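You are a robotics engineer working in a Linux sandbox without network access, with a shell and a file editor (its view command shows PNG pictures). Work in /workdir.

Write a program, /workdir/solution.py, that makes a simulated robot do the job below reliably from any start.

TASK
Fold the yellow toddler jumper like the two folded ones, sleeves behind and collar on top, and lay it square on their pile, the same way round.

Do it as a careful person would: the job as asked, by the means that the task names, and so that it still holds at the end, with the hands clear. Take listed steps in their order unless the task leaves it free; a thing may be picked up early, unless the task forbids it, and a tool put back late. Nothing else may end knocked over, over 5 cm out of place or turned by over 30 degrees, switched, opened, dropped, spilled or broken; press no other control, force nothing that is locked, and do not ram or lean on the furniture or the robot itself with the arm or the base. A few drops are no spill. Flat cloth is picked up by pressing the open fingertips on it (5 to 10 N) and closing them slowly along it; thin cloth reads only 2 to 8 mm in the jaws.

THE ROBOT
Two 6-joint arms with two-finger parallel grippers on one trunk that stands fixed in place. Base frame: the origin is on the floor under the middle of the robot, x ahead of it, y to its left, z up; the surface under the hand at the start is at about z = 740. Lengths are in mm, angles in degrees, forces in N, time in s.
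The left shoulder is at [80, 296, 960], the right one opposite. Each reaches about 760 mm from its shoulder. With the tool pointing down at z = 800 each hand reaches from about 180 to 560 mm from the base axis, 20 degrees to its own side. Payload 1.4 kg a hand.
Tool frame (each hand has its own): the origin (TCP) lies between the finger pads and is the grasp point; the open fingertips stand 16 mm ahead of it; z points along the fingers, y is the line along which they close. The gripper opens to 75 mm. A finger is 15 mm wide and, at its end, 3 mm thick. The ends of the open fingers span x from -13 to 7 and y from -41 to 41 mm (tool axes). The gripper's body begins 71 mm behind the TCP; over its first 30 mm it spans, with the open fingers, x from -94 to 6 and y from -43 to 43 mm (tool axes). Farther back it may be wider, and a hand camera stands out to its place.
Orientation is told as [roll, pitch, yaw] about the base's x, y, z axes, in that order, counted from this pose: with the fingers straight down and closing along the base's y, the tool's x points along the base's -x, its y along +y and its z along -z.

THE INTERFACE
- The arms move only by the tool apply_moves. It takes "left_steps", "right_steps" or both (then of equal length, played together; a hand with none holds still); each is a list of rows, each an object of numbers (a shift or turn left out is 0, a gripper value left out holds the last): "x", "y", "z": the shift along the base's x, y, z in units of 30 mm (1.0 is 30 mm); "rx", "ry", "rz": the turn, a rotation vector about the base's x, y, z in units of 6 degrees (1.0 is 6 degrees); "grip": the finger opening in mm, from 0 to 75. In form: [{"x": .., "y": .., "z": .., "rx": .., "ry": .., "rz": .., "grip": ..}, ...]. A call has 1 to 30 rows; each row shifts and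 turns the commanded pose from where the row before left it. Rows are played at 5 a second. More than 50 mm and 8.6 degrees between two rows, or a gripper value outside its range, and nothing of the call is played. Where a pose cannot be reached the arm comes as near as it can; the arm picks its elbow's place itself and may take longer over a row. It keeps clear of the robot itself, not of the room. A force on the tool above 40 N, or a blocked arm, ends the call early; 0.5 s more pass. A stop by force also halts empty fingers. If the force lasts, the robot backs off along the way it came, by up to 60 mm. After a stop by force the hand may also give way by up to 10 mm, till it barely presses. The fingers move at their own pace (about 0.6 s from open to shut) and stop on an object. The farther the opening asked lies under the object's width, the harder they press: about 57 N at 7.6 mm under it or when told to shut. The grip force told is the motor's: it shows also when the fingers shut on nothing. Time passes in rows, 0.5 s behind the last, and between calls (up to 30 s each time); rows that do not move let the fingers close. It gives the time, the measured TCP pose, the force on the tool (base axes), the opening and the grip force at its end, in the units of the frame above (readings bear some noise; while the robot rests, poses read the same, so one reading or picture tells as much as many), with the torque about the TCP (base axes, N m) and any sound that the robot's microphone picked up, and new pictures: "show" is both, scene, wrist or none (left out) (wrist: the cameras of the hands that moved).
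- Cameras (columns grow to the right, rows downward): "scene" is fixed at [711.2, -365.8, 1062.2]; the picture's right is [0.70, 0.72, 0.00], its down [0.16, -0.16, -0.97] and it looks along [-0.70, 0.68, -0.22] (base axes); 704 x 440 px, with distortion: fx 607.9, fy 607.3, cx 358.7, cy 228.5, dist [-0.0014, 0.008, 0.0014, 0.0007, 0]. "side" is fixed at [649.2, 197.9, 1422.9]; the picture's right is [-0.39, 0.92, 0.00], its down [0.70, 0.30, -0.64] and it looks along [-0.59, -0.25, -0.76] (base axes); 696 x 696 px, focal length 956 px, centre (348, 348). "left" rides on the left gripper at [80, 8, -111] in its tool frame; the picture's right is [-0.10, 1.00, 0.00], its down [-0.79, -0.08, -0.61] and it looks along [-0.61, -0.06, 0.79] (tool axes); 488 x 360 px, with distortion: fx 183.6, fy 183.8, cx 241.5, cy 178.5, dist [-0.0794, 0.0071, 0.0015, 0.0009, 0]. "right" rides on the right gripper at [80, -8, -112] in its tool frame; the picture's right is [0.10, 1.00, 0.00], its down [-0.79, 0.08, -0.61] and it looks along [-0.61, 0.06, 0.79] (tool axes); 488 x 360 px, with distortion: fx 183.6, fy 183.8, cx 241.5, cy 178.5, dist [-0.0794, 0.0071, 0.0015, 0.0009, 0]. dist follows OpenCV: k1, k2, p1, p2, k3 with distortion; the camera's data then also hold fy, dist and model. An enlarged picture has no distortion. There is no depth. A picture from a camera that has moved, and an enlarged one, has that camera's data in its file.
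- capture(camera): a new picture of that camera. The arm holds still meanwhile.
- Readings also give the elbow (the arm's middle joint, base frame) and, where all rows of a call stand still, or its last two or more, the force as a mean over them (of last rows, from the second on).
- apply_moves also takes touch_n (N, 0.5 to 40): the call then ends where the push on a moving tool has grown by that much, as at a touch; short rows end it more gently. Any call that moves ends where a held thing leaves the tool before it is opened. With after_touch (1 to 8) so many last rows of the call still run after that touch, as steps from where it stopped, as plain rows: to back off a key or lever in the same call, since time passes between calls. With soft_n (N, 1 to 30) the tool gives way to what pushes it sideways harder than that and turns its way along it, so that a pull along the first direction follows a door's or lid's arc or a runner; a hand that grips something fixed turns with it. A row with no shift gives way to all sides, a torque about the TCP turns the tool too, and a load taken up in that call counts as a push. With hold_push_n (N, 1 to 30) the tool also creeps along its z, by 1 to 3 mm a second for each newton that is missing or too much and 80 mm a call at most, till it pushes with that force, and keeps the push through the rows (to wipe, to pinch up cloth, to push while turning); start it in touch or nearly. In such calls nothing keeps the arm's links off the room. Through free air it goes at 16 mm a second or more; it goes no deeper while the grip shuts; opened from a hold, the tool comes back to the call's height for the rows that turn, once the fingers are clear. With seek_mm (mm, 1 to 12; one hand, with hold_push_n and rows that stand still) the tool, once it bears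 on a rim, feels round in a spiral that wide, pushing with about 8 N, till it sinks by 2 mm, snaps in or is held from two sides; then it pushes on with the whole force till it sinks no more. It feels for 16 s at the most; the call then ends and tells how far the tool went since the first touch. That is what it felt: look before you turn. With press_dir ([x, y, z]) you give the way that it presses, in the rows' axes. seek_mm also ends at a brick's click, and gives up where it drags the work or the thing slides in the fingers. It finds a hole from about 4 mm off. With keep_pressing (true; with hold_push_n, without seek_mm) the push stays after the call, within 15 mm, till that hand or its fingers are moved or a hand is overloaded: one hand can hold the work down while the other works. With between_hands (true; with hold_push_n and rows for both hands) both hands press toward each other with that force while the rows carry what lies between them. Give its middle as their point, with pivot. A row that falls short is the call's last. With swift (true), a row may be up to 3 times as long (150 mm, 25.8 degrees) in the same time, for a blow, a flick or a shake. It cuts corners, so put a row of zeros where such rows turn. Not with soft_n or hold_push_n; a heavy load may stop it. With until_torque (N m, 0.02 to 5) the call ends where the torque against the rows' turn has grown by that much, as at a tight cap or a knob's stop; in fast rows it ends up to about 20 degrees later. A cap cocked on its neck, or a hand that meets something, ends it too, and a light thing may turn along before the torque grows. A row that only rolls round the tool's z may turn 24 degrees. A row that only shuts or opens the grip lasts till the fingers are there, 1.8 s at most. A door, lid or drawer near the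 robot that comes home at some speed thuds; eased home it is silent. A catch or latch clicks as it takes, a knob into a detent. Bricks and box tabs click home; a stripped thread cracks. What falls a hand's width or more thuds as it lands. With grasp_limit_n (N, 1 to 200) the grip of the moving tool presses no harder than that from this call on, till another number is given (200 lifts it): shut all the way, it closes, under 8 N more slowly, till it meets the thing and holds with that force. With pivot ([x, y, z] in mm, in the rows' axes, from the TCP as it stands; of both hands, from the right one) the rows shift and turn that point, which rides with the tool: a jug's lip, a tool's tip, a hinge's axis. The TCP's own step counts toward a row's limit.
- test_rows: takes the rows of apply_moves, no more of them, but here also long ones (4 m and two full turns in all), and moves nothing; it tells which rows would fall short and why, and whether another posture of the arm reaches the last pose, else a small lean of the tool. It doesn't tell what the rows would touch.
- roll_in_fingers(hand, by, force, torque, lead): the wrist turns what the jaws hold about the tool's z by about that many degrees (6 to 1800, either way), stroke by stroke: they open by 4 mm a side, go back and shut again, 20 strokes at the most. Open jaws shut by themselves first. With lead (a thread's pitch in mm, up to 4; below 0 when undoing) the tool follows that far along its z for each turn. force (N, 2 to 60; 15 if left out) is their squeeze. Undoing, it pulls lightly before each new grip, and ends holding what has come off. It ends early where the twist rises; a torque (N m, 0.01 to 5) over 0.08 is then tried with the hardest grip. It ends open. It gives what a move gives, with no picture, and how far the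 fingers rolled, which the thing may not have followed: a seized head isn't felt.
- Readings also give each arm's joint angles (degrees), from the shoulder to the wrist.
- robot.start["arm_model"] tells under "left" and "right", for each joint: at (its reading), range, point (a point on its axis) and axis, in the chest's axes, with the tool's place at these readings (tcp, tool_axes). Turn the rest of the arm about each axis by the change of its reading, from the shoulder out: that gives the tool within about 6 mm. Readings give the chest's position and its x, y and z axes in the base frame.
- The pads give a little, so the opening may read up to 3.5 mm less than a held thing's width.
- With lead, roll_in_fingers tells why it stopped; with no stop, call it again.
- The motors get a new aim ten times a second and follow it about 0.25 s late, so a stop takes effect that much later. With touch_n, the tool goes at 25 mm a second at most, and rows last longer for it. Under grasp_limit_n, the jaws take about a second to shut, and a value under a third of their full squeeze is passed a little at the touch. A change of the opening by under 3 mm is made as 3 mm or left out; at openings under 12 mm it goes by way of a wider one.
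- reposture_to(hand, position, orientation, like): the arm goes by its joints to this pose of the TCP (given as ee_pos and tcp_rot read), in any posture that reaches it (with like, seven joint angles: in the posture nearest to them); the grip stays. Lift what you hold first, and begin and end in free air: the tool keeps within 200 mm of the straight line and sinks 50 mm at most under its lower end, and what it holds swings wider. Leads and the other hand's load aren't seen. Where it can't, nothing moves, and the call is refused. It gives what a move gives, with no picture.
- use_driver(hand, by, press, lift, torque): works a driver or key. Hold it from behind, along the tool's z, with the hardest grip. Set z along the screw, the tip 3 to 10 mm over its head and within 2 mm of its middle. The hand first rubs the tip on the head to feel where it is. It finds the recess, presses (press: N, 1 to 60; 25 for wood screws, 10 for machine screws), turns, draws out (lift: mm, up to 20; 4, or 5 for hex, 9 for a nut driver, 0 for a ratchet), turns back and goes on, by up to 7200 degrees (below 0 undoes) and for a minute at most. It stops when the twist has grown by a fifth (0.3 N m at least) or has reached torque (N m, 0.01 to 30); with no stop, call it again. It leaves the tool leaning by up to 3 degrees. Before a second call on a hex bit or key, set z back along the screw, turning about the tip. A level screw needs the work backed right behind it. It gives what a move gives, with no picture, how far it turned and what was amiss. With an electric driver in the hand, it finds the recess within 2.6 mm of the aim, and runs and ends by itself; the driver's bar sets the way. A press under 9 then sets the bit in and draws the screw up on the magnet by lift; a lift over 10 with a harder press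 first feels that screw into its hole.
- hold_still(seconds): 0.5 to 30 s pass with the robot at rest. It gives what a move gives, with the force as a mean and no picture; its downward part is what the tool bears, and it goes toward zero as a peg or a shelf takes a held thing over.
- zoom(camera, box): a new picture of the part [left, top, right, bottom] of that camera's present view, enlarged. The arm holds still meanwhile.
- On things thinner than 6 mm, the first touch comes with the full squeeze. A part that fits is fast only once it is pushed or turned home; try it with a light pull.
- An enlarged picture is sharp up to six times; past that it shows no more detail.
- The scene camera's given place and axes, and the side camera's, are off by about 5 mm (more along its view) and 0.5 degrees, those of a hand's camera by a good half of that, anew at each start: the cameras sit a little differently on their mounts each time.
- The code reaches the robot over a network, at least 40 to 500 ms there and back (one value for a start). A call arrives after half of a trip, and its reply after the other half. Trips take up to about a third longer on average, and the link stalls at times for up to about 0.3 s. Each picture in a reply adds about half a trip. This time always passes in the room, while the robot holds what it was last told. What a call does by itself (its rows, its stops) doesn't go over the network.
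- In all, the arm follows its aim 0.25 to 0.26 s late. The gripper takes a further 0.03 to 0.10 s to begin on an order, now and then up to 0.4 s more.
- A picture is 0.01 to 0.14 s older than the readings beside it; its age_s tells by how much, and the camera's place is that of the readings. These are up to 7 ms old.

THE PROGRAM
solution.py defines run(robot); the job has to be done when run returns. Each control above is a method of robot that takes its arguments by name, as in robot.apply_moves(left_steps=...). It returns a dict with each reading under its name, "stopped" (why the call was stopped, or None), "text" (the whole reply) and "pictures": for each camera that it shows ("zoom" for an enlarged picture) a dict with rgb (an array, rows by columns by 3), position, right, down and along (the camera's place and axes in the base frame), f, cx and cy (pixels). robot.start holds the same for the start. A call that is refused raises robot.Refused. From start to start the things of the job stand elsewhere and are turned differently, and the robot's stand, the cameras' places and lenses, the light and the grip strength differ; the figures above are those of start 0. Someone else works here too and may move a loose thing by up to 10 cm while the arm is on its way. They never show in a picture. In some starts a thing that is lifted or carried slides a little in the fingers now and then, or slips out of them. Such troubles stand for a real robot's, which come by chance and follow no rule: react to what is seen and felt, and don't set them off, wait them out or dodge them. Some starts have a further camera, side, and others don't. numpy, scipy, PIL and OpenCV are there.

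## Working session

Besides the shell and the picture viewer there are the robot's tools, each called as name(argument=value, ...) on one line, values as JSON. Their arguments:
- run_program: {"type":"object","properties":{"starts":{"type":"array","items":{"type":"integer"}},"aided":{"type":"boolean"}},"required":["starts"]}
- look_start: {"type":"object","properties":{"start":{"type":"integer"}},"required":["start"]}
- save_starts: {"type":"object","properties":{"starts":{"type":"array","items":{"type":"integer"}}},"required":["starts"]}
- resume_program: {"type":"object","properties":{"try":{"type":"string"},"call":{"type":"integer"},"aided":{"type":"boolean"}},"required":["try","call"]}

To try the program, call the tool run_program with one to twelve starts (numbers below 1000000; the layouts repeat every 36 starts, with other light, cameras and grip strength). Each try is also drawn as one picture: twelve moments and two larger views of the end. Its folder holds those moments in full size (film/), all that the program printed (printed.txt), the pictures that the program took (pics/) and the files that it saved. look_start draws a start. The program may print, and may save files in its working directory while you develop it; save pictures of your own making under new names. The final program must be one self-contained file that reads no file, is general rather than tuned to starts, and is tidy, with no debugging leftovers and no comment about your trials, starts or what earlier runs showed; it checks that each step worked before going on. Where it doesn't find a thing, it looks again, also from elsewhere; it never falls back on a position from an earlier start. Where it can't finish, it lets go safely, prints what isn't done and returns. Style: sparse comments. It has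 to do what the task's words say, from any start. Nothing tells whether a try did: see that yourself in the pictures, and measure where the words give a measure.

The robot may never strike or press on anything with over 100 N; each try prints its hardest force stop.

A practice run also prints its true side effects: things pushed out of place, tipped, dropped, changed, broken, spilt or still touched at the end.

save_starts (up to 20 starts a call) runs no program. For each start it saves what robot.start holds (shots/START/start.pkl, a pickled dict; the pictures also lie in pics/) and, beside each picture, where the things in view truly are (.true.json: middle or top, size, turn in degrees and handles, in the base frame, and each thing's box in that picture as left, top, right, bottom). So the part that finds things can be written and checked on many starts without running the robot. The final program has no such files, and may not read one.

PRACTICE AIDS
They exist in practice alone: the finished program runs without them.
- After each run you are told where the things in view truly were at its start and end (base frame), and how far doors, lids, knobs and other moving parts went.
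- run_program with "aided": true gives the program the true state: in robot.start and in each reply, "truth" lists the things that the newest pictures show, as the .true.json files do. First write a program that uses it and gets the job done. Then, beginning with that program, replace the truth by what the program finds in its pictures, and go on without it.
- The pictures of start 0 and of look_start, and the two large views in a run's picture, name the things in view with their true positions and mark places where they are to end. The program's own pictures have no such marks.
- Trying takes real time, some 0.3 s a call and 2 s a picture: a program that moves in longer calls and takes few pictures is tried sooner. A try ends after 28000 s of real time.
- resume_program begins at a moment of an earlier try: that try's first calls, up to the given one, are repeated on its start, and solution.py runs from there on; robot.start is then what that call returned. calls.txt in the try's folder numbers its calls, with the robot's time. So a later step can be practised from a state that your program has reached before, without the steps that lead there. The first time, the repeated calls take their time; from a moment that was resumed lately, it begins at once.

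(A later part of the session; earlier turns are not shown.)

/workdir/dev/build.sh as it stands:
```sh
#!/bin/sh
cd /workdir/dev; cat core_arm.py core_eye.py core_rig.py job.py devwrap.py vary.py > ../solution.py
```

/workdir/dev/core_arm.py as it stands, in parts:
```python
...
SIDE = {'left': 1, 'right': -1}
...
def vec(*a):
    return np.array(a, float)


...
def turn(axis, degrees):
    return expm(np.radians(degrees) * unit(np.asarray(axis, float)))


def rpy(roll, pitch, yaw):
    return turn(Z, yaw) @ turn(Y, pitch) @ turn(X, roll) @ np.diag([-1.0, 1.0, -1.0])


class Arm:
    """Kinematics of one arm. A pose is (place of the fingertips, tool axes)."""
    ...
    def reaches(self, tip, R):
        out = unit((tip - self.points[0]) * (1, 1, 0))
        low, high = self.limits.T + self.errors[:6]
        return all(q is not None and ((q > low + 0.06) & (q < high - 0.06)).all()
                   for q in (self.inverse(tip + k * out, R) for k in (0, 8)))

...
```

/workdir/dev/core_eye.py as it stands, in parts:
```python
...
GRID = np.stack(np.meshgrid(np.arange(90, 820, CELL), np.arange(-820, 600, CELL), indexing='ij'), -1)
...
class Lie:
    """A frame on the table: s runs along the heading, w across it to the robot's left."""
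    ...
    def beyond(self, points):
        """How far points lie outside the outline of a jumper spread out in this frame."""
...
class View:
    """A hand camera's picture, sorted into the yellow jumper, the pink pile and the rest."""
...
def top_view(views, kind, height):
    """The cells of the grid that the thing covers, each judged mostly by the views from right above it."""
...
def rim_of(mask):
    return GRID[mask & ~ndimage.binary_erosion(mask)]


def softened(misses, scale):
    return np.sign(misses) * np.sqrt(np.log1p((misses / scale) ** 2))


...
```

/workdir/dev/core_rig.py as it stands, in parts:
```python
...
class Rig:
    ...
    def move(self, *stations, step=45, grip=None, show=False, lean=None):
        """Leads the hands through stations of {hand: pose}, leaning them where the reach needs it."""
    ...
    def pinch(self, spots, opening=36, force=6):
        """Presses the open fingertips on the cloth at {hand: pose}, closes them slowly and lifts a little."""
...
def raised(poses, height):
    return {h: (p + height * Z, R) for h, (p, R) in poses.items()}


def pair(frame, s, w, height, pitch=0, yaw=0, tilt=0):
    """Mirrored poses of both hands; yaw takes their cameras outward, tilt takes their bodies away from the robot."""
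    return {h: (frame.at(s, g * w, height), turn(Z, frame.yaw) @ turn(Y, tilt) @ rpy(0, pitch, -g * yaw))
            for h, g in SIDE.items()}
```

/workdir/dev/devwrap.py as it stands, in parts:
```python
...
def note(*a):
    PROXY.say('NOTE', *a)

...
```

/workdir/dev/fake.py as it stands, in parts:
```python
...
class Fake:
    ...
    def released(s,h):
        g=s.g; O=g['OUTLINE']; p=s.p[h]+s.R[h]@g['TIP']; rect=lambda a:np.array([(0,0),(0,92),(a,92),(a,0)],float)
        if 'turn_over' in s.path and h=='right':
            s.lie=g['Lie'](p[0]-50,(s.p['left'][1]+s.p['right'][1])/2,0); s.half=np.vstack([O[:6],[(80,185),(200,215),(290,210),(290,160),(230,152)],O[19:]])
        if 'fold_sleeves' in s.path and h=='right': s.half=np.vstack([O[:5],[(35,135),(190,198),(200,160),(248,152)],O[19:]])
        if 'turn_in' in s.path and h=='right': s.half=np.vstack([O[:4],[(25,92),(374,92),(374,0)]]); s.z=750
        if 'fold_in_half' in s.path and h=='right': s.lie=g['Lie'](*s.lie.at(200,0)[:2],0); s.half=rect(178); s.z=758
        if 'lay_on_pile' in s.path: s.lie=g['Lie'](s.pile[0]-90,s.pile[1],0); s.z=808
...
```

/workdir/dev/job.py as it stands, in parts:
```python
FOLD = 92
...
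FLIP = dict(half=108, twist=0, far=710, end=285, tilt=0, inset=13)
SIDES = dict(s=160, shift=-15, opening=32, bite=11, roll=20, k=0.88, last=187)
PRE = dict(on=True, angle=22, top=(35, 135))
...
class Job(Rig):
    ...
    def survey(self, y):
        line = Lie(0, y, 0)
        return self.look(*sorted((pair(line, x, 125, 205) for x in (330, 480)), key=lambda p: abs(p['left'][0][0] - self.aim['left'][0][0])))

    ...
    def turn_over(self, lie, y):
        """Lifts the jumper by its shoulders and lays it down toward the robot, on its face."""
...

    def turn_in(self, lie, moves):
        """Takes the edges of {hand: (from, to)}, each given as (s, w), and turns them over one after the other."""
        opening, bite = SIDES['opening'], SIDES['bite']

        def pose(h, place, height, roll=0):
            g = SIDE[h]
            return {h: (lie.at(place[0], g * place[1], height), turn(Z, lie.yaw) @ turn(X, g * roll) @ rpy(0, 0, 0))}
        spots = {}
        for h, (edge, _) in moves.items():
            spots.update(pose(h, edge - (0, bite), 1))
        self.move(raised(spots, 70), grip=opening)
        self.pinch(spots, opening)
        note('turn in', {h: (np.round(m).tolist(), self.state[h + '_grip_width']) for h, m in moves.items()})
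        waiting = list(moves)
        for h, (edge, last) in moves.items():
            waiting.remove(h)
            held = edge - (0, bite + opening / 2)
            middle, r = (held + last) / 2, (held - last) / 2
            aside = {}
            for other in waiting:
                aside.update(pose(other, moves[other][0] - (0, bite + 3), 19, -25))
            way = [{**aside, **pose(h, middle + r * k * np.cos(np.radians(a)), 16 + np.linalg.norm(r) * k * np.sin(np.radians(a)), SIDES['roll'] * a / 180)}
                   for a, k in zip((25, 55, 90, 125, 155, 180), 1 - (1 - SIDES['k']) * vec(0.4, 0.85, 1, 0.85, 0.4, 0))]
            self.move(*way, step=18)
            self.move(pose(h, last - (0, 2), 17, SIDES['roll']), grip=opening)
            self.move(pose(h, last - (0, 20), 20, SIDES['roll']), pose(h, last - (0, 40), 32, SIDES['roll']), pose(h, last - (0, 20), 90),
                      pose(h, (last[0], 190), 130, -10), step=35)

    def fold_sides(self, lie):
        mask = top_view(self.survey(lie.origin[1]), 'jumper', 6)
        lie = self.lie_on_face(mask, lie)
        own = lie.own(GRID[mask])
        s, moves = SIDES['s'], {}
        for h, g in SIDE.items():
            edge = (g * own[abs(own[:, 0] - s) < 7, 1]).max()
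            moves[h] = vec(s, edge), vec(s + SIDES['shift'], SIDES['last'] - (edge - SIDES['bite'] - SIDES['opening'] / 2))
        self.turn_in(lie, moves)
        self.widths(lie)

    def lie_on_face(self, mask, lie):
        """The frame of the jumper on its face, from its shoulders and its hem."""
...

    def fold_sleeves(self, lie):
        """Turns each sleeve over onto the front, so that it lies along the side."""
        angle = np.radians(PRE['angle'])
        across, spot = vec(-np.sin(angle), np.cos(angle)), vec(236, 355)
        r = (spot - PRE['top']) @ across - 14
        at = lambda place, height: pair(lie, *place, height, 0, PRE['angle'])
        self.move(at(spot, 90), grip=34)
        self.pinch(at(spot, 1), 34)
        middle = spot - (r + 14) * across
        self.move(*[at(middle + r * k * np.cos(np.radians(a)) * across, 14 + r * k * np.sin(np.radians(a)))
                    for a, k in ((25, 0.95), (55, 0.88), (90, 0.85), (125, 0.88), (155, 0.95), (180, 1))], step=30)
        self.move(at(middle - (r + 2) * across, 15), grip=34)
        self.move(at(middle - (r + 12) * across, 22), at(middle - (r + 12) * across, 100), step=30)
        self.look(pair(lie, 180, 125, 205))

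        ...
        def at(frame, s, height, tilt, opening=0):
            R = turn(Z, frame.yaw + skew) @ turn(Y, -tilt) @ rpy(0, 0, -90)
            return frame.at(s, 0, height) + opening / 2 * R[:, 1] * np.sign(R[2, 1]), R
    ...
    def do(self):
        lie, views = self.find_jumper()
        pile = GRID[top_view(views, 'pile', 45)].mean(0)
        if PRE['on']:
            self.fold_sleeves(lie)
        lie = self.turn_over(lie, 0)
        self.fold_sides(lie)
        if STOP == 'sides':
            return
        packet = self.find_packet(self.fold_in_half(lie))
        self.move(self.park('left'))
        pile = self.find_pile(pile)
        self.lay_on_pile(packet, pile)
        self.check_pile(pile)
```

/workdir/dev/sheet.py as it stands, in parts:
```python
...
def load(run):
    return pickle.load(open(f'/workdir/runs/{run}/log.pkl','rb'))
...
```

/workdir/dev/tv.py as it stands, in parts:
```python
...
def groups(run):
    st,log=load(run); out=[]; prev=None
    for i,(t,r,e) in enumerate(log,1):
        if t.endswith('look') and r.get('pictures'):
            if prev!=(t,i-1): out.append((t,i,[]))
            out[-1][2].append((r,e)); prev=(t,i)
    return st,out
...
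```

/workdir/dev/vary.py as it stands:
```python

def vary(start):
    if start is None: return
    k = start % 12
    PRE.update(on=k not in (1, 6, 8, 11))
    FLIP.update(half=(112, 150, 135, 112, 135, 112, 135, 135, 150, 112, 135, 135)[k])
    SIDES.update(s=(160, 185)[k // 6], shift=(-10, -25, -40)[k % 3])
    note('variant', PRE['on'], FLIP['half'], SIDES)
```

View /workdir/v/a.png

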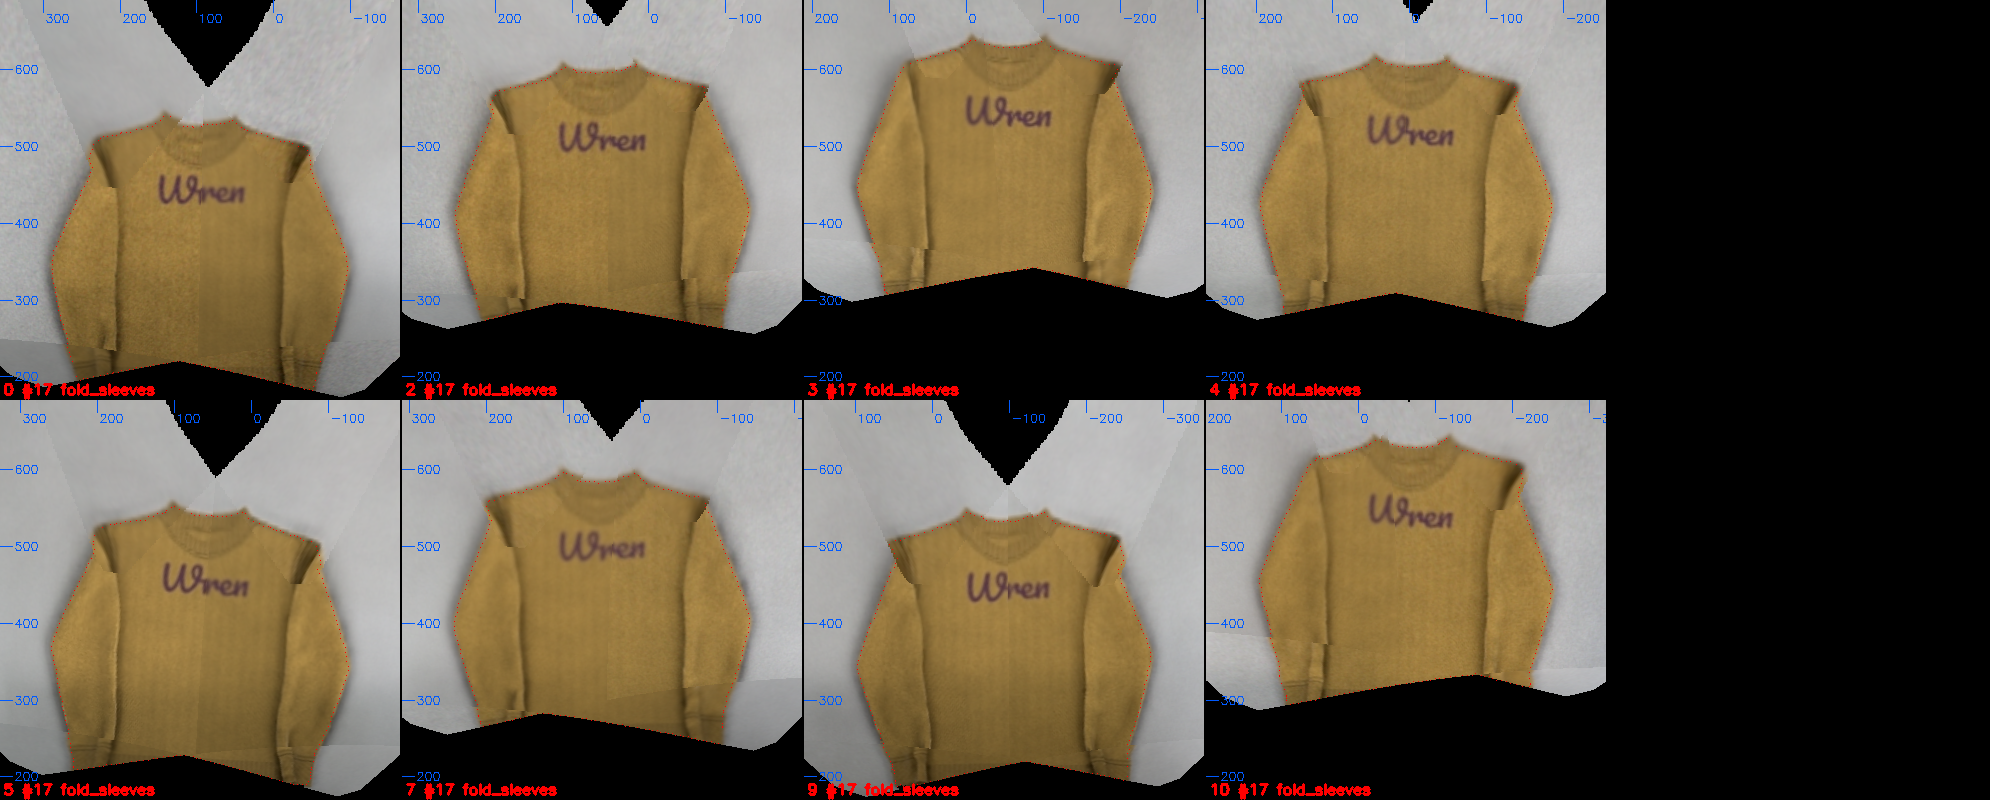

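View /workdir/v/b.png

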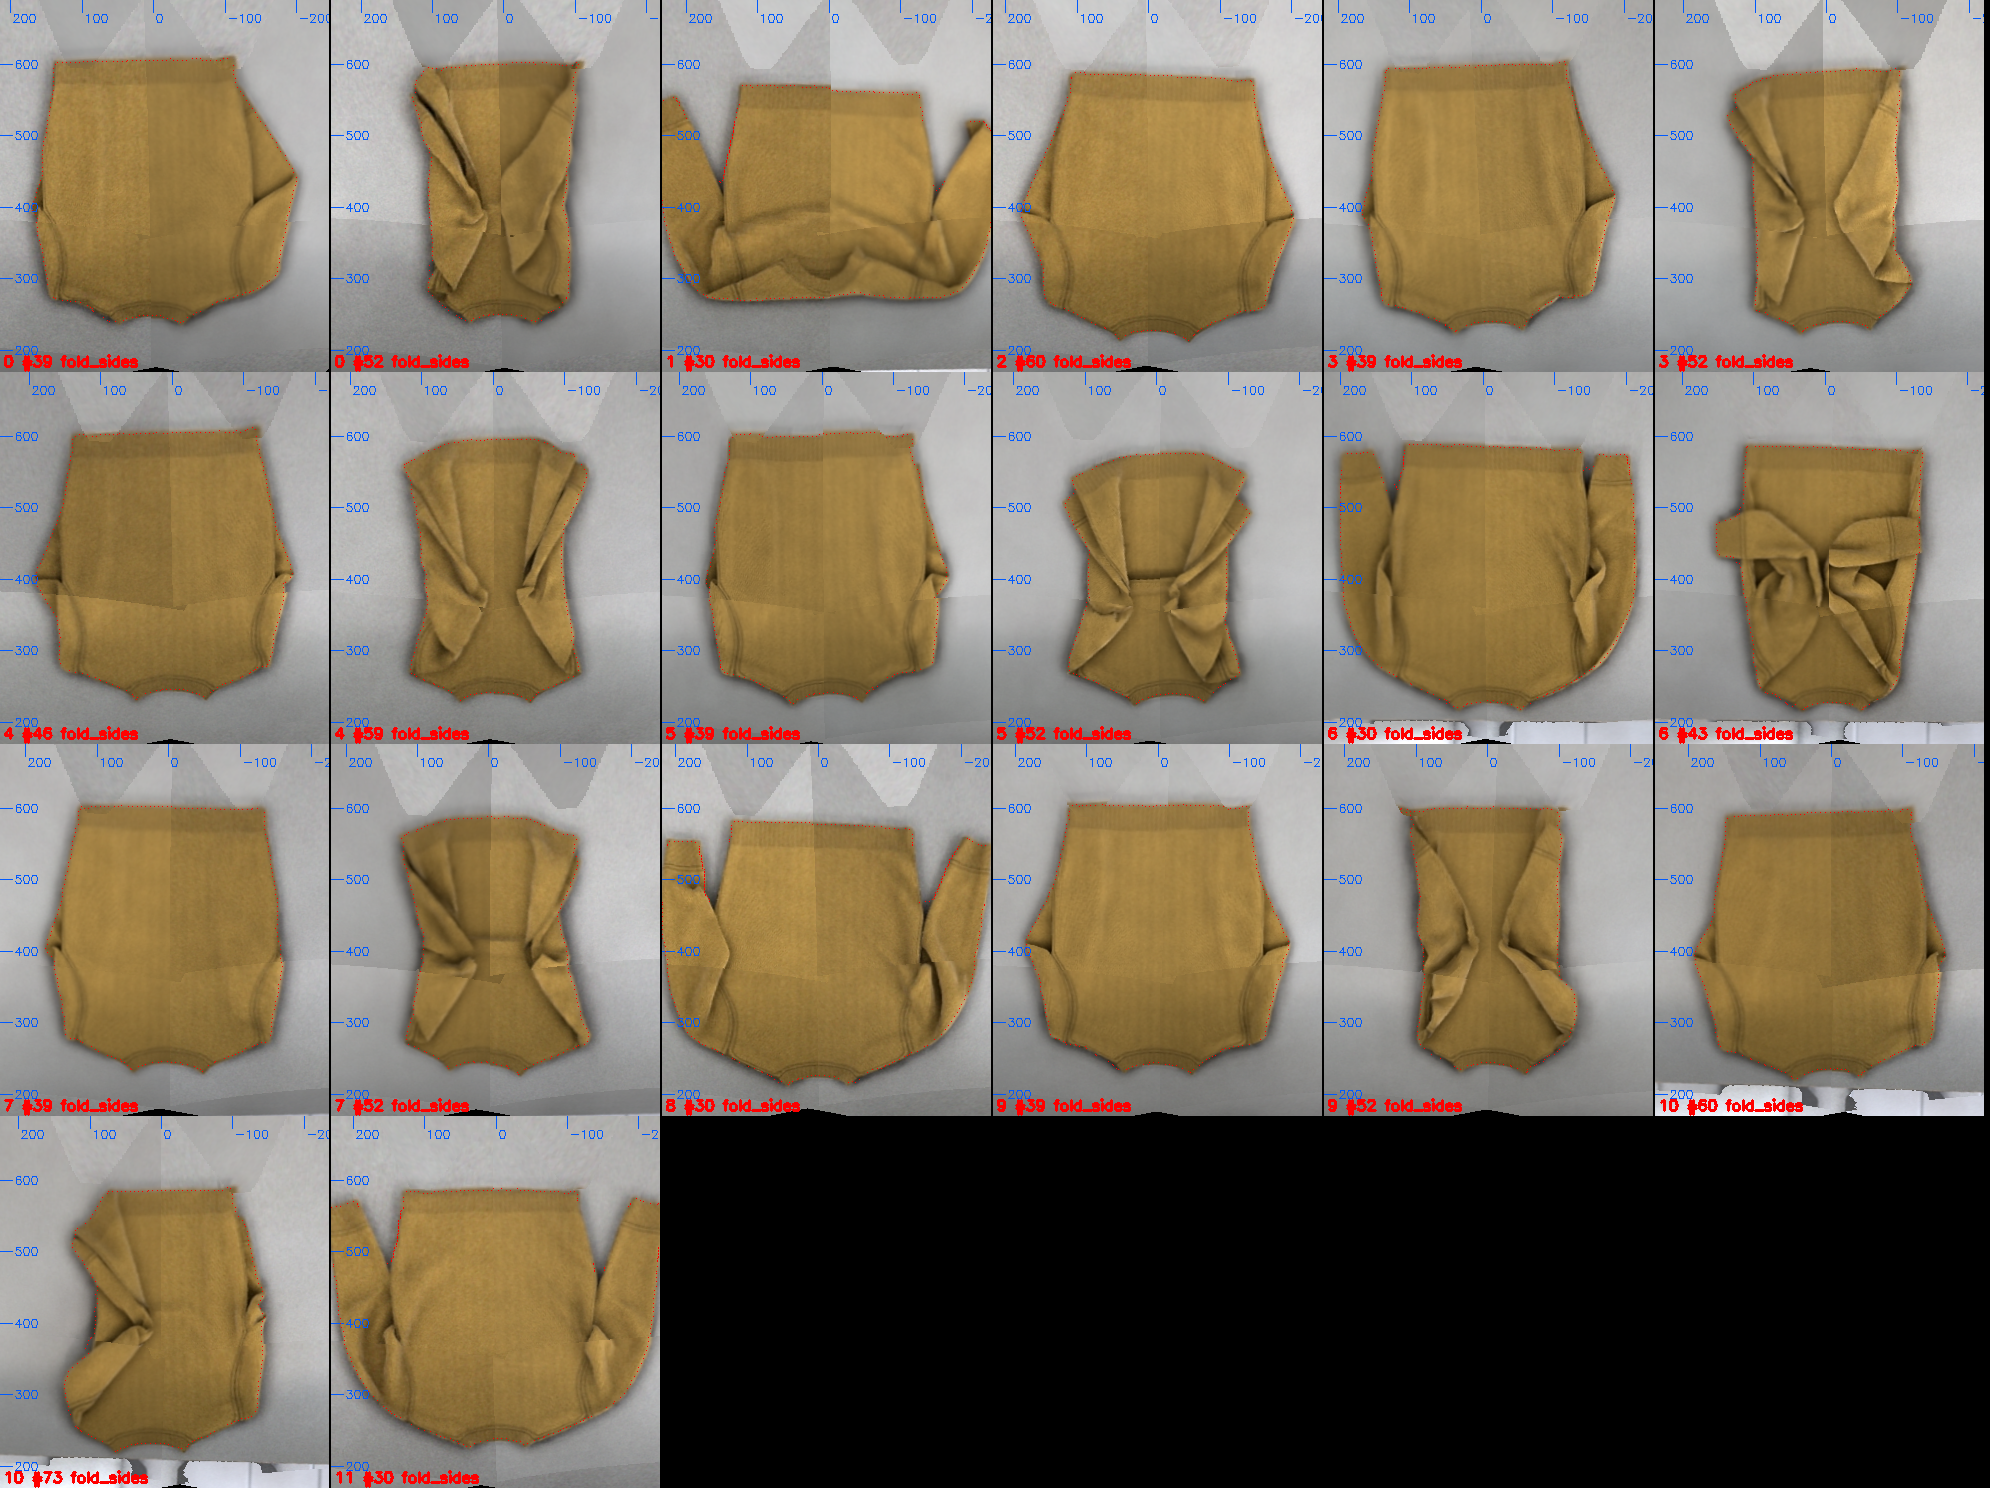

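```bash
cd /workdir/dev
cat clear.py; python3 - <<'E'
import pickle
exec(open('core_arm.py').read())
st=pickle.load(open('/workdir/shots/0/start.pkl','rb'))
a=Arm(st['arm_model']['right'],np.array(st['chest position']))
for y in (180,150,130,100,50):
  out=[]
  for pitch in (-30,-40,-45,-50):
    for yaw in (0,15,30,45):
      R=rpy(0,pitch,yaw)
      xs=[x for x in range(300,760,5) if a.reaches(vec(x,y,738),R)]
      out.append((pitch,yaw,max(xs) if xs else None))
  print(y,out)
E
```

```text
import pickle,itertools
exec(open('core_arm.py').read()+open('core_eye.py').read()+open('core_rig.py').read())
st=pickle.load(open('../shots/8/start.pkl','rb')); A={h:Arm(st['arm_model'][h],vec(0,0,960)) for h in SIDE}
own=[(0,0,0,12),(-15,0,-35,25)]+[(x,y,-86,17) for x in (-78,-45,-10) for y in (-28,0,28)]+[(0,0,-125,35),(0,0,-165,38),(80,0,-111,24),(40,0,-125,12)]
names=['tip','fing']+['body']*9+['neck','wrist','cam','bar']+['upper']*7+['fore']*7+['l3']*7
def shape(h,tip,R):
    p=tip-R@TIP; out=[np.r_[p+R@np.array(o[:3]),o[3]] for o in own]
    q=A[h].inverse(tip,R); pts=A[h].forward(q)[2]; w=tip+R@A[h].wrist
    for a,b in ((pts[1],pts[2]),(pts[2],pts[3]),(pts[3],w)): out+=[np.r_[a+(b-a)*t,38] for t in np.linspace(0,1,7)]
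    return np.array(out)
print(A['left'].links,A['left'].wrist)
for xn,pn,yn,yf,roll in itertools.product((365,390),(-30,-45),(0,20),(0,25),(0,15)):
    res=[]
    for wn,zn,wf,zf,k in ((175,1,125,1,0),(92,70,92,35,.5),(25,16,65,16,1),(-15,32,25,32,1)):
        tn,tf=vec(xn,wn,740+zn),vec(578,wf,740+zf)
        Rn=A['right'].leaned(tn,turn(X,k*roll)@rpy(0,pn,yn),-Y); Rf=A['left'].leaned(tf,rpy(0,0,0)@np.eye(3) if 0 else turn(Z,-yf)@rpy(0,0,0),-turn(Z,-yf)@Y)
        a,b=shape('right',tn,Rn),shape('left',tf,Rf); d=np.linalg.norm(a[:,None,:3]-b[None,:,:3],axis=2)-a[:,None,3]-b[None,:,3]; i,j=np.unravel_index(d.argmin(),d.shape)
        res.append('%4.0f %s/%s n%2.0f f%2.0f c%3.0f'%(d.min(),names[i],names[j],np.degrees(np.arccos(-Rn[2,2])),np.degrees(np.arccos(-Rf[2,2])),a[13,2]-740))
    print(xn,pn,yn,yf,roll,*res,sep=' |')
180 [(-30, 0, 375), (-30, 15, 420), (-30, 30, 440), (-30, 45, 450), (-40, 0, 425), (-40, 15, 480), (-40, 30, 505), (-40, 45, 515), (-45, 0, 450), (-45, 15, 505), (-45, 30, 530), (-45, 45, 540), (-50, 0, 475), (-50, 15, 530), (-50, 30, 555), (-50, 45, 565)]
150 [(-30, 0, 430), (-30, 15, 460), (-30, 30, 480), (-30, 45, 485), (-40, 0, 480), (-40, 15, 520), (-40, 30, 540), (-40, 45, 545), (-45, 0, 505), (-45, 15, 545), (-45, 30, 565), (-45, 45, 570), (-50, 0, 525), (-50, 15, 565), (-50, 30, 585), (-50, 45, 590)]
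130 [(-30, 0, 460), (-30, 15, 485), (-30, 30, 500), (-30, 45, 505), (-40, 0, 510), (-40, 15, 540), (-40, 30, 555), (-40, 45, 560), (-45, 0, 530), (-45, 15, 565), (-45, 30, 580), (-45, 45, 585), (-50, 0, 550), (-50, 15, 590), (-50, 30, 605), (-50, 45, 605)]
100 [(-30, 0, 500), (-30, 15, 520), (-30, 30, 530), (-30, 45, 530), (-40, 0, 545), (-40, 15, 570), (-40, 30, 585), (-40, 45, 585), (-45, 0, 565), (-45, 15, 595), (-45, 30, 605), (-45, 45, 605), (-50, 0, 585), (-50, 15, 615), (-50, 30, 630), (-50, 45, 625)]
50 [(-30, 0, 550), (-30, 15, 565), (-30, 30, 570), (-30, 45, 570), (-40, 0, 590), (-40, 15, 610), (-40, 30, 620), (-40, 45, 615), (-45, 0, 615), (-45, 15, 635), (-45, 30, 640), (-45, 45, 635), (-50, 0, 630), (-50, 15, 655), (-50, 30, 660), (-50, 45, 655)]
```

```bash
cd /workdir/dev; cat > t9.py <<'E'
import sys
from tv import *
exec(open('core_arm.py').read()+open('core_eye.py').read())
def mask_of(st,items,height,kind='jumper'):
    arms={h:Arm(st['arm_model'][h],np.array(st['chest position'])) for h in SIDE}; white={}; views=[]
    for r,e in items:
        for h in SIDE:
            if h in r['pictures']:
                arms[h].errors=e[h]; views.append(View(r,h,arms[h],white))
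    return top_view(views,kind,height)
def lie_on_face(mask):
    rim, cells = rim_of(mask), GRID[mask]
    near, far = np.percentile(cells[:, 0], (0.1, 99.5))
    rim = rim[(rim[:, 0] < near + 32) | (rim[:, 0] > far - 25)]
    def misses(p, scale):
        own = Lie(*p[:3]).own(rim)
        own[:, 0] -= p[3] * (own[:, 0] > 200)
        return softened(Lie(0, 0, 0).beyond(own), scale)
    p = vec(near + 2, rim[rim[:, 0] < near + 20, 1].mean(), 0, far - near - 373)
    for scale in (8, 3):
        r = least_squares(misses, p, args=(scale,), x_scale=(1, 1, 0.3, 1), max_nfev=25); p = r.x
    return p, np.median(abs(misses(p, 100))) * 100
if __name__=='__main__':
  for s in range(12):
    st,gs=groups(f'015_start{s}')
    t,i,items=[g for g in gs if 'fold_sides' in g[0]][0]
    p,m=lie_on_face(mask_of(st,items,6)); print(s,p.round(1),round(m,1))
E
python3 t9.py; grep -h "^#" ../runs/015_start2/log.txt | awk '{print $2}' | uniq -c; grep -A2 "turn_over/pinch" ../runs/015_start2/log.txt | cut -c1-150 | tail -42
```

```text
0 [242.7   7.5   1.4 -10.6] 0.9
1 [253.   10.4  -3.6 -61.1] 8.6
2 [222.1  -4.5  -1.7 -11.7] 1.0
3 [234.6  -8.8   2.   -9.9] 0.8
4 [239.7   1.4   1.7  -8.1] 0.8
5 [235.7  -4.9   1.5  -6.7] 1.7
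6 [223.6  -7.7  -2.2 -11.9] 1.4
7 [238.5   1.5  -1.1 -10.9] 0.8
8 [219.4   8.   -1.7 -14.7] 1.5
9 [237.8   3.4  -0.3  -7.4] 1.0
10 [229.2   7.8   2.2  -8.9] 0.8
11 [ 2.312e+02 -1.000e-01  0.000e+00 -1.950e+01] 1.3
      2 find_jumper/survey/look
      6 find_jumper/look
      1 fold_sleeves
      4 fold_sleeves/pinch
      3 fold_sleeves
      1 fold_sleeves/look
      1 turn_over/look
      4 turn_over/pinch
      2 turn_over/let_go
      1 turn_over/look
      4 turn_over/pinch
      2 turn_over/let_go
      1 turn_over/look
      4 turn_over/pinch
      2 turn_over/let_go
      1 turn_over/look
      4 turn_over/pinch
     16 turn_over
      2 fold_sides/survey/look
      1 fold_sides/turn_in
      4 fold_sides/turn_in/pinch
      6 fold_sides/turn_in
#22 turn_over/pinch apply_moves t=54.8 real 407 
    l 4 tip [556.8 212.  756.1] [-3.4, -37.0, -58.5] err [-3.8  2.  -5.3] F [-0.3, 1.1, -0.8] w 0.0 40.5
    r 4 tip [571.5 -58.7 762.3] [-2.4, -39.0, 70.7] err [-3.9  1.9 -4.9] F [-0.2, -0.2, -0.5] w 3.1 5.4
--
#26 turn_over/pinch apply_moves t=60.4 real 477 
    l 1 tip [561.9 211.9 771.5] [-2.2, -37.8, -59.2] err [1.3 2.  2.9] F [-1.9, -0.3, 0.5] w 36.1 0.1
    r 1 tip [575.7 -58.7 779.1] [-3.6, -39.5, 71.3] err [0.2 1.9 4.8] F [-0.1, -0.6, 0.4] w 36.1 0.0
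#27 turn_over/pinch apply_moves t=62.4 real 498 
    l 6 tip [559.7 213.3 744. ] [-3.0, -37.0, -58.3] err [28.8 -5.6 32. ] F [0.5, 0.2, 6.4] w 36.1 0.1
    r 6 tip [572.  -59.9 748.6] [-2.9, -38.3, 70.7] err [26.9 18.2 39.1] F [-0.8, 0.3, 7.1] w 36.1 0.0
#28 turn_over/pinch apply_moves t=65.0 real 537 
    l 9 tip [557.3 212.6 741.8] [-2.9, -37.0, -58.7] err [25.5 -6.7 29.9] F [-1.3, 1.0, 6.1] w 0.0 39.3
    r 9 tip [569.1 -59.  749. ] [-1.7, -38.5, 70.2] err [24.9 18.7 39.4] F [0.1, 0.1, 8.1] w 2.8 7.9
#29 turn_over/pinch apply_moves t=66.6 real 563 
    l 4 tip [559.1 211.2 757.4] [-3.1, -37.6, -58.8] err [-1.4  1.2 -4.1] F [0.2, 0.2, -0.8] w 0.0 39.5
    r 4 tip [572.  -59.3 763.4] [-2.7, -38.8, 70.9] err [-3.5  1.4 -3.7] F [3.2, 0.4, -0.5] w 2.5 5.8
--
#33 turn_over/pinch apply_moves t=72.2 real 608 
    l 1 tip [563.2 209.4 772.3] [-2.2, -37.9, -59.4] err [ 2.6 -0.5  3.8] F [0.1, 0.9, 1.6] w 36.1 0.0
    r 1 tip [575.8 -58.8 779.5] [-3.9, -39.3, 71.5] err [0.4 1.9 5.3] F [-0.3, 0.4, 0.4] w 36.4 0.1
#34 turn_over/pinch apply_moves t=74.3 real 624 
    l 6 tip [559.1 213.2 743.7] [-2.9, -36.9, -58.5] err [32.6 -7.  35.9] F [0.0, 0.2, 9.1] w 36.1 0.0
    r 6 tip [571.9 -62.  748.4] [-2.5, -38.3, 70.2] err [31.4 18.6 44.2] F [0.9, 0.0, 9.6] w 36.4 0.1
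#35 turn_over/pinch apply_moves t=77.0 real 655 
    l 9 tip [553.8 210.4 743. ] [-4.7, -36.9, -57.7] err [ 26.4 -10.3  35.3] F [-2.0, 0.2, 8.7] w 0.0 37.4
    r 9 tip [566.5 -59.4 748. ] [-1.0, -38.4, 69.7] err [27.  20.9 43.7] F [-0.7, -0.8, 8.8] w 3.6 19.0
#36 turn_over/pinch apply_moves t=78.6 real 678 
    l 4 tip [556.5 208.2 756.7] [-3.7, -37.8, -58.7] err [-4.1 -1.8 -4.8] F [0.0, 0.5, 0.0] w 0.0 36.8
    r 4 tip [570.1 -59.5 761. ] [-2.0, -39.0, 70.6] err [-5.3  1.1 -6.2] F [-1.0, 0.4, -0.4] w 3.4 17.8
--
#40 turn_over/pinch apply_moves t=84.4 real 724 
    l 1 tip [561.5 208.3 772.1] [-2.5, -38.2, -59.5] err [ 0.9 -1.6  3.5] F [-0.2, -0.3, 0.5] w 36.1 0.1
    r 1 tip [576.4 -57.4 780.4] [-3.8, -39.2, 71.6] err [1.  3.3 6.2] F [0.5, 0.7, -0.6] w 35.6 0.0
#41 turn_over/pinch apply_moves t=86.4 real 745 
    l 6 tip [559.4 212.2 744.1] [-2.8, -37.4, -58.5] err [37.3 -9.3 40.4] F [-0.5, -0.7, 9.5] w 36.1 0.0
    r 6 tip [572.2 -62.2 747.8] [-2.6, -38.1, 70.3] err [36.4 21.  48.7] F [-0.9, -0.2, 10.5] w 35.6 0.2
#42 turn_over/pinch apply_moves t=89.1 real 788 
    l 9 tip [554.  208.1 744.2] [-5.0, -37.2, -57.7] err [ 31.2 -13.8  40.6] F [-1.8, -1.3, 9.7] w 3.1 21.8
    r 9 tip [566.2 -58.9 747.8] [-0.9, -38.4, 69.8] err [31.3 24.1 48.7] F [-2.1, -0.1, 10.4] w 4.2 17.5
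#43 turn_over/pinch apply_moves t=90.7 real 814 
    l 4 tip [557.6 206.7 758.6] [-3.9, -38.1, -58.7] err [-3.  -3.2 -2.9] F [-0.1, -1.1, -1.5] w 3.1 21.9
    r 4 tip [570.1 -58.3 760.6] [-1.7, -39.0, 70.3] err [-5.3  2.3 -6.6] F [-0.9, 0.9, -0.6] w 4.2 16.6
```

```bash
cd /workdir/dev; python3 - <<'E'
s=open('job.py').read()
s=s.replace("SIDES = dict(s=160, shift=-15, opening=32, bite=11, roll=20, k=0.88, last=187)","SIDES = dict(s=160, shift=-5, roll=20, k=0.88, last=185, hem_first=True, repairs=1)")
old=s[s.index("    def turn_in(self"):s.index("    def fold_sleeves(self")]
new='''    def turn_in(self, lie, moves):
        """Gathers the edges of {hand: (s, edge, held, last place)} and turns them over, one after the other."""
        def pose(h, place, height, roll=0):
            g = SIDE[h]
            return {h: (lie.at(place[0], g * place[1], height), turn(Z, lie.yaw) @ turn(X, g * roll) @ rpy(0, 0, 0))}
        opening = max(edge + 5 - held for _, edge, held, _ in moves.values())
        spots = {}
        for h, (s, edge, held, _) in moves.items():
            spots.update(pose(h, (s, held + opening / 2), 1))
        self.move({**self.aside(lie), **raised(spots, 70)}, grip=opening, lean=-Y)
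        self.pinch(spots, opening)
        note('turn in', {h: (np.hstack(m).round().tolist(), self.state[h + '_grip_width']) for h, m in moves.items()})
        waiting, roll = list(moves), SIDES['roll']
        for h, (s, edge, held, last) in moves.items():
            waiting.remove(h)
            middle, r = ((s, held) + last) / 2, ((s, held) - last) / 2
            leaning = {o: (self.aim[o][0], turn(Z, lie.yaw) @ turn(X, -25 * SIDE[o]) @ rpy(0, 0, 0)) for o in waiting}
            way = [{**leaning, **pose(h, middle + r * k * np.cos(np.radians(a)), 16 + np.linalg.norm(r) * k * np.sin(np.radians(a)), roll * a / 180)}
                   for a, k in zip((25, 55, 90, 125, 155, 180), 1 - (1 - SIDES['k']) * vec(0.4, 0.85, 1, 0.85, 0.4, 0))]
            self.move(*way, step=18, lean=-Y)
            self.move(pose(h, last - (0, 2), 17, roll), grip=32, lean=-Y)
            self.move(pose(h, last - (0, 20), 20, roll), pose(h, last - (0, 40), 32, roll), pose(h, last - (0, 20), 90),
                      {h: self.aside(lie)[h]} if waiting else pose(h, (last[0], 120), 170), step=40, lean=-Y)

    def aside(self, lie):
        return pair(lie, 170, 270, 150)

    def on_face(self):
        """The frame and the length of the jumper on its face, from its shoulders and its hem, and the cells it covers."""
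        mask = top_view(self.survey(0), 'jumper', 5)
        rim, cells = rim_of(mask), GRID[mask]
        near, far = np.percentile(cells[:, 0], (0.1, 99.5))
        rim = rim[(rim[:, 0] < near + 32) | (rim[:, 0] > far - 25)]

        def misses(p, scale):
            own = Lie(*p[:3]).own(rim)
            own[:, 0] -= (p[3] - 373) * (own[:, 0] > 200)
            return softened(Lie(0, 0, 0).beyond(own), scale)
        p = vec(near + 2, rim[rim[:, 0] < near + 20, 1].mean(), 0, far - near)
        for scale in (8, 3):
            p = least_squares(misses, p, args=(scale,), x_scale=(1, 1, 0.3, 1), max_nfev=25).x
        note('on face', p.round(1))
        return Lie(*p[:3]), p[3], cells

    def fold_sides(self):
        lie, length, cells = self.on_face()
        edge = lambda h, s: (SIDE[h] * lie.own(cells)[abs(lie.own(cells)[:, 0] - s) < 7, 1]).max(initial=0)

        def again():
            cells = GRID[top_view(self.survey(0), 'jumper', 8)]
            return cells
        stations = np.arange(30, length - 10, 10)
        widths = lambda: note('widths', [[int(edge(h, s)) for s in (40, 100, 160, 200, 260, 310, 345)] for h in SIDE])
        widths()
        if SIDES['hem_first']:
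            s = length - 24
            held = {h: min(edge(h, s), 132) - 27 for h in SIDE}
            self.turn_in(lie, {h: (s, edge(h, s), held[h], vec(s - 5, SIDES['last'] - 8 - held[h])) for h in SIDE})
            cells = again()
            widths()
        s = SIDES['s']
        self.turn_in(lie, {h: (s, edge(h, s), edge(h, s) - 27, vec(s + SIDES['shift'], SIDES['last'] + 27 - edge(h, s))) for h in SIDE})
        for repair in range(SIDES['repairs'] + 1):
            cells = again()
            widths()
            moves = {}
            for h in SIDE:
                s = stations[np.argmax([edge(h, s) for s in stations])]
                e = edge(h, s)
                if e > FOLD + 12:
                    moves[h] = s, e, e - 25, vec(s, e - 15 - 2 * (e - FOLD))
            if not moves or repair == SIDES['repairs']:
                return lie
            self.turn_in(lie, moves)

'''
s=s.replace(old,new)
s=s.replace("        lie = self.turn_over(lie, 0)\n        self.fold_sides(lie)\n","        self.turn_over(lie, 0)\n        lie = self.fold_sides()\n")
s=s.replace("        if PRE['on']:\n            self.fold_sleeves(lie)\n","        self.fold_sleeves(lie)\n")
open('job.py','w').write(s)
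open('vary.py','w').write('''
def vary(start):
    if start is None: return
    k = start % 12
    PRE.update(angle=(26, 30, 34)[k % 3])
    FLIP.update(half=(104, 116)[k // 3 % 2])
    SIDES.update(hem_first=k >= 6, s=(165, 140)[k // 6])
    note('variant', PRE['angle'], FLIP['half'], SIDES)
''')
s=open('fake.py').read()
s=s.replace("if 'turn_in' in s.path and h=='right':","if 'turn_in' in s.path and h=='right' and p[0]<450:")
open('fake.py','w').write(s)
E
./build.sh; V=1 python3 fake.py 0 3 9 11
```

```text
NOTE variant 26 104 {'s': 165, 'shift': -5, 'roll': 20, 'k': 0.88, 'last': 185, 'hem_first': False, 'repairs': 1}
NOTE jumper [546.5  99.6 180. ] miss 0.3 [array([ 0.1,  0.1, -0.4,  0.4,  0. ,  0.1]), array([ 0. ,  0.1, -0.4,  0.4, -0.1,  0. ])]
NOTE on face [234.6   0.   -0.  369.2]
NOTE widths [[150, 190, 204, 214, 210, 138, 134], [149, 189, 203, 213, 209, 139, 133]]
NOTE turn in {'left': ([165.0, 206.0, 179.0, 160.0, 6.0], 4), 'right': ([165.0, 206.0, 179.0, 160.0, 6.0], 4)}
NOTE widths [[92, 92, 92, 92, 92, 92, 92], [91, 91, 89, 89, 91, 91, 91]]
NOTE variant 26 116 {'s': 165, 'shift': -5, 'roll': 20, 'k': 0.88, 'last': 185, 'hem_first': False, 'repairs': 1}
NOTE jumper [653.2 -47.6 180. ] miss 0.3 [array([ 0. ,  0. , -0.3,  0.4, -0. ,  0. ]), array([ 0.1,  0. , -0.3,  0.3,  0. ,  0. ])]
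NOTE on face [ 2.356e+02 -2.000e-01  0.000e+00  3.692e+02]
NOTE widths [[152, 190, 206, 214, 209, 137, 133], [151, 189, 203, 213, 210, 140, 134]]
NOTE turn in {'left': ([165.0, 206.0, 179.0, 160.0, 6.0], 4), 'right': ([165.0, 204.0, 177.0, 160.0, 8.0], 4)}
NOTE widths [[92, 92, 92, 92, 91, 91, 91], [91, 91, 89, 90, 90, 92, 90]]
NOTE variant 26 116 {'s': 140, 'shift': -5, 'roll': 20, 'k': 0.88, 'last': 185, 'hem_first': True, 'repairs': 1}
NOTE jumper [550.5 -99.9 180. ] miss 0.3 [array([-0. ,  0.1, -0.4,  0.4, -0.1,  0. ]), array([ 0.1,  0.1, -0.4,  0.4,  0. ,  0. ])]
NOTE on face [ 2.358e+02 -4.000e-01  1.000e-01  3.686e+02]
NOTE widths [[152, 190, 206, 214, 209, 139, 133], [151, 189, 205, 213, 210, 140, 134]]
NOTE turn in {'left': ([345.0, 134.0, 105.0, 340.0, 72.0], 4), 'right': ([345.0, 134.0, 105.0, 340.0, 72.0], 4)}
NOTE widths [[152, 190, 204, 214, 209, 139, 133], [151, 189, 203, 211, 210, 138, 134]]
NOTE turn in {'left': ([140.0, 200.0, 173.0, 135.0, 12.0], 4), 'right': ([140.0, 200.0, 173.0, 135.0, 12.0], 4)}
NOTE widths [[92, 92, 92, 92, 91, 91, 91], [91, 91, 89, 91, 92, 92, 92]]
NOTE variant 34 116 {'s': 140, 'shift': -5, 'roll': 20, 'k': 0.88, 'last': 185, 'hem_first': True, 'repairs': 1}
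NOTE jumper [550.4  50.1 180. ] miss 0.3 [array([ 0. ,  0.2, -0.4,  0.4, -0. ,  0. ]), array([ 0.1,  0.1, -0.4,  0.4, -0. ,  0. ])]
NOTE on face [ 2.346e+02  2.000e-01 -0.000e+00  3.691e+02]
NOTE widths [[149, 189, 205, 213, 211, 137, 133], [150, 190, 204, 214, 212, 140, 134]]
NOTE turn in {'left': ([345.0, 134.0, 105.0, 340.0, 72.0], 4), 'right': ([345.0, 134.0, 105.0, 340.0, 72.0], 4)}
NOTE widths [[149, 189, 203, 213, 209, 137, 133], [150, 190, 204, 212, 210, 140, 134]]
NOTE turn in {'left': ([140.0, 200.0, 173.0, 135.0, 12.0], 4), 'right': ([140.0, 200.0, 173.0, 135.0, 12.0], 4)}
NOTE widths [[91, 91, 91, 91, 91, 91, 91], [92, 92, 90, 90, 92, 92, 92]]
start 0
  time 98 calls 43
start 3
  time 98 calls 43
start 9
  time 125 calls 56
start 11
  time 125 calls 56
```

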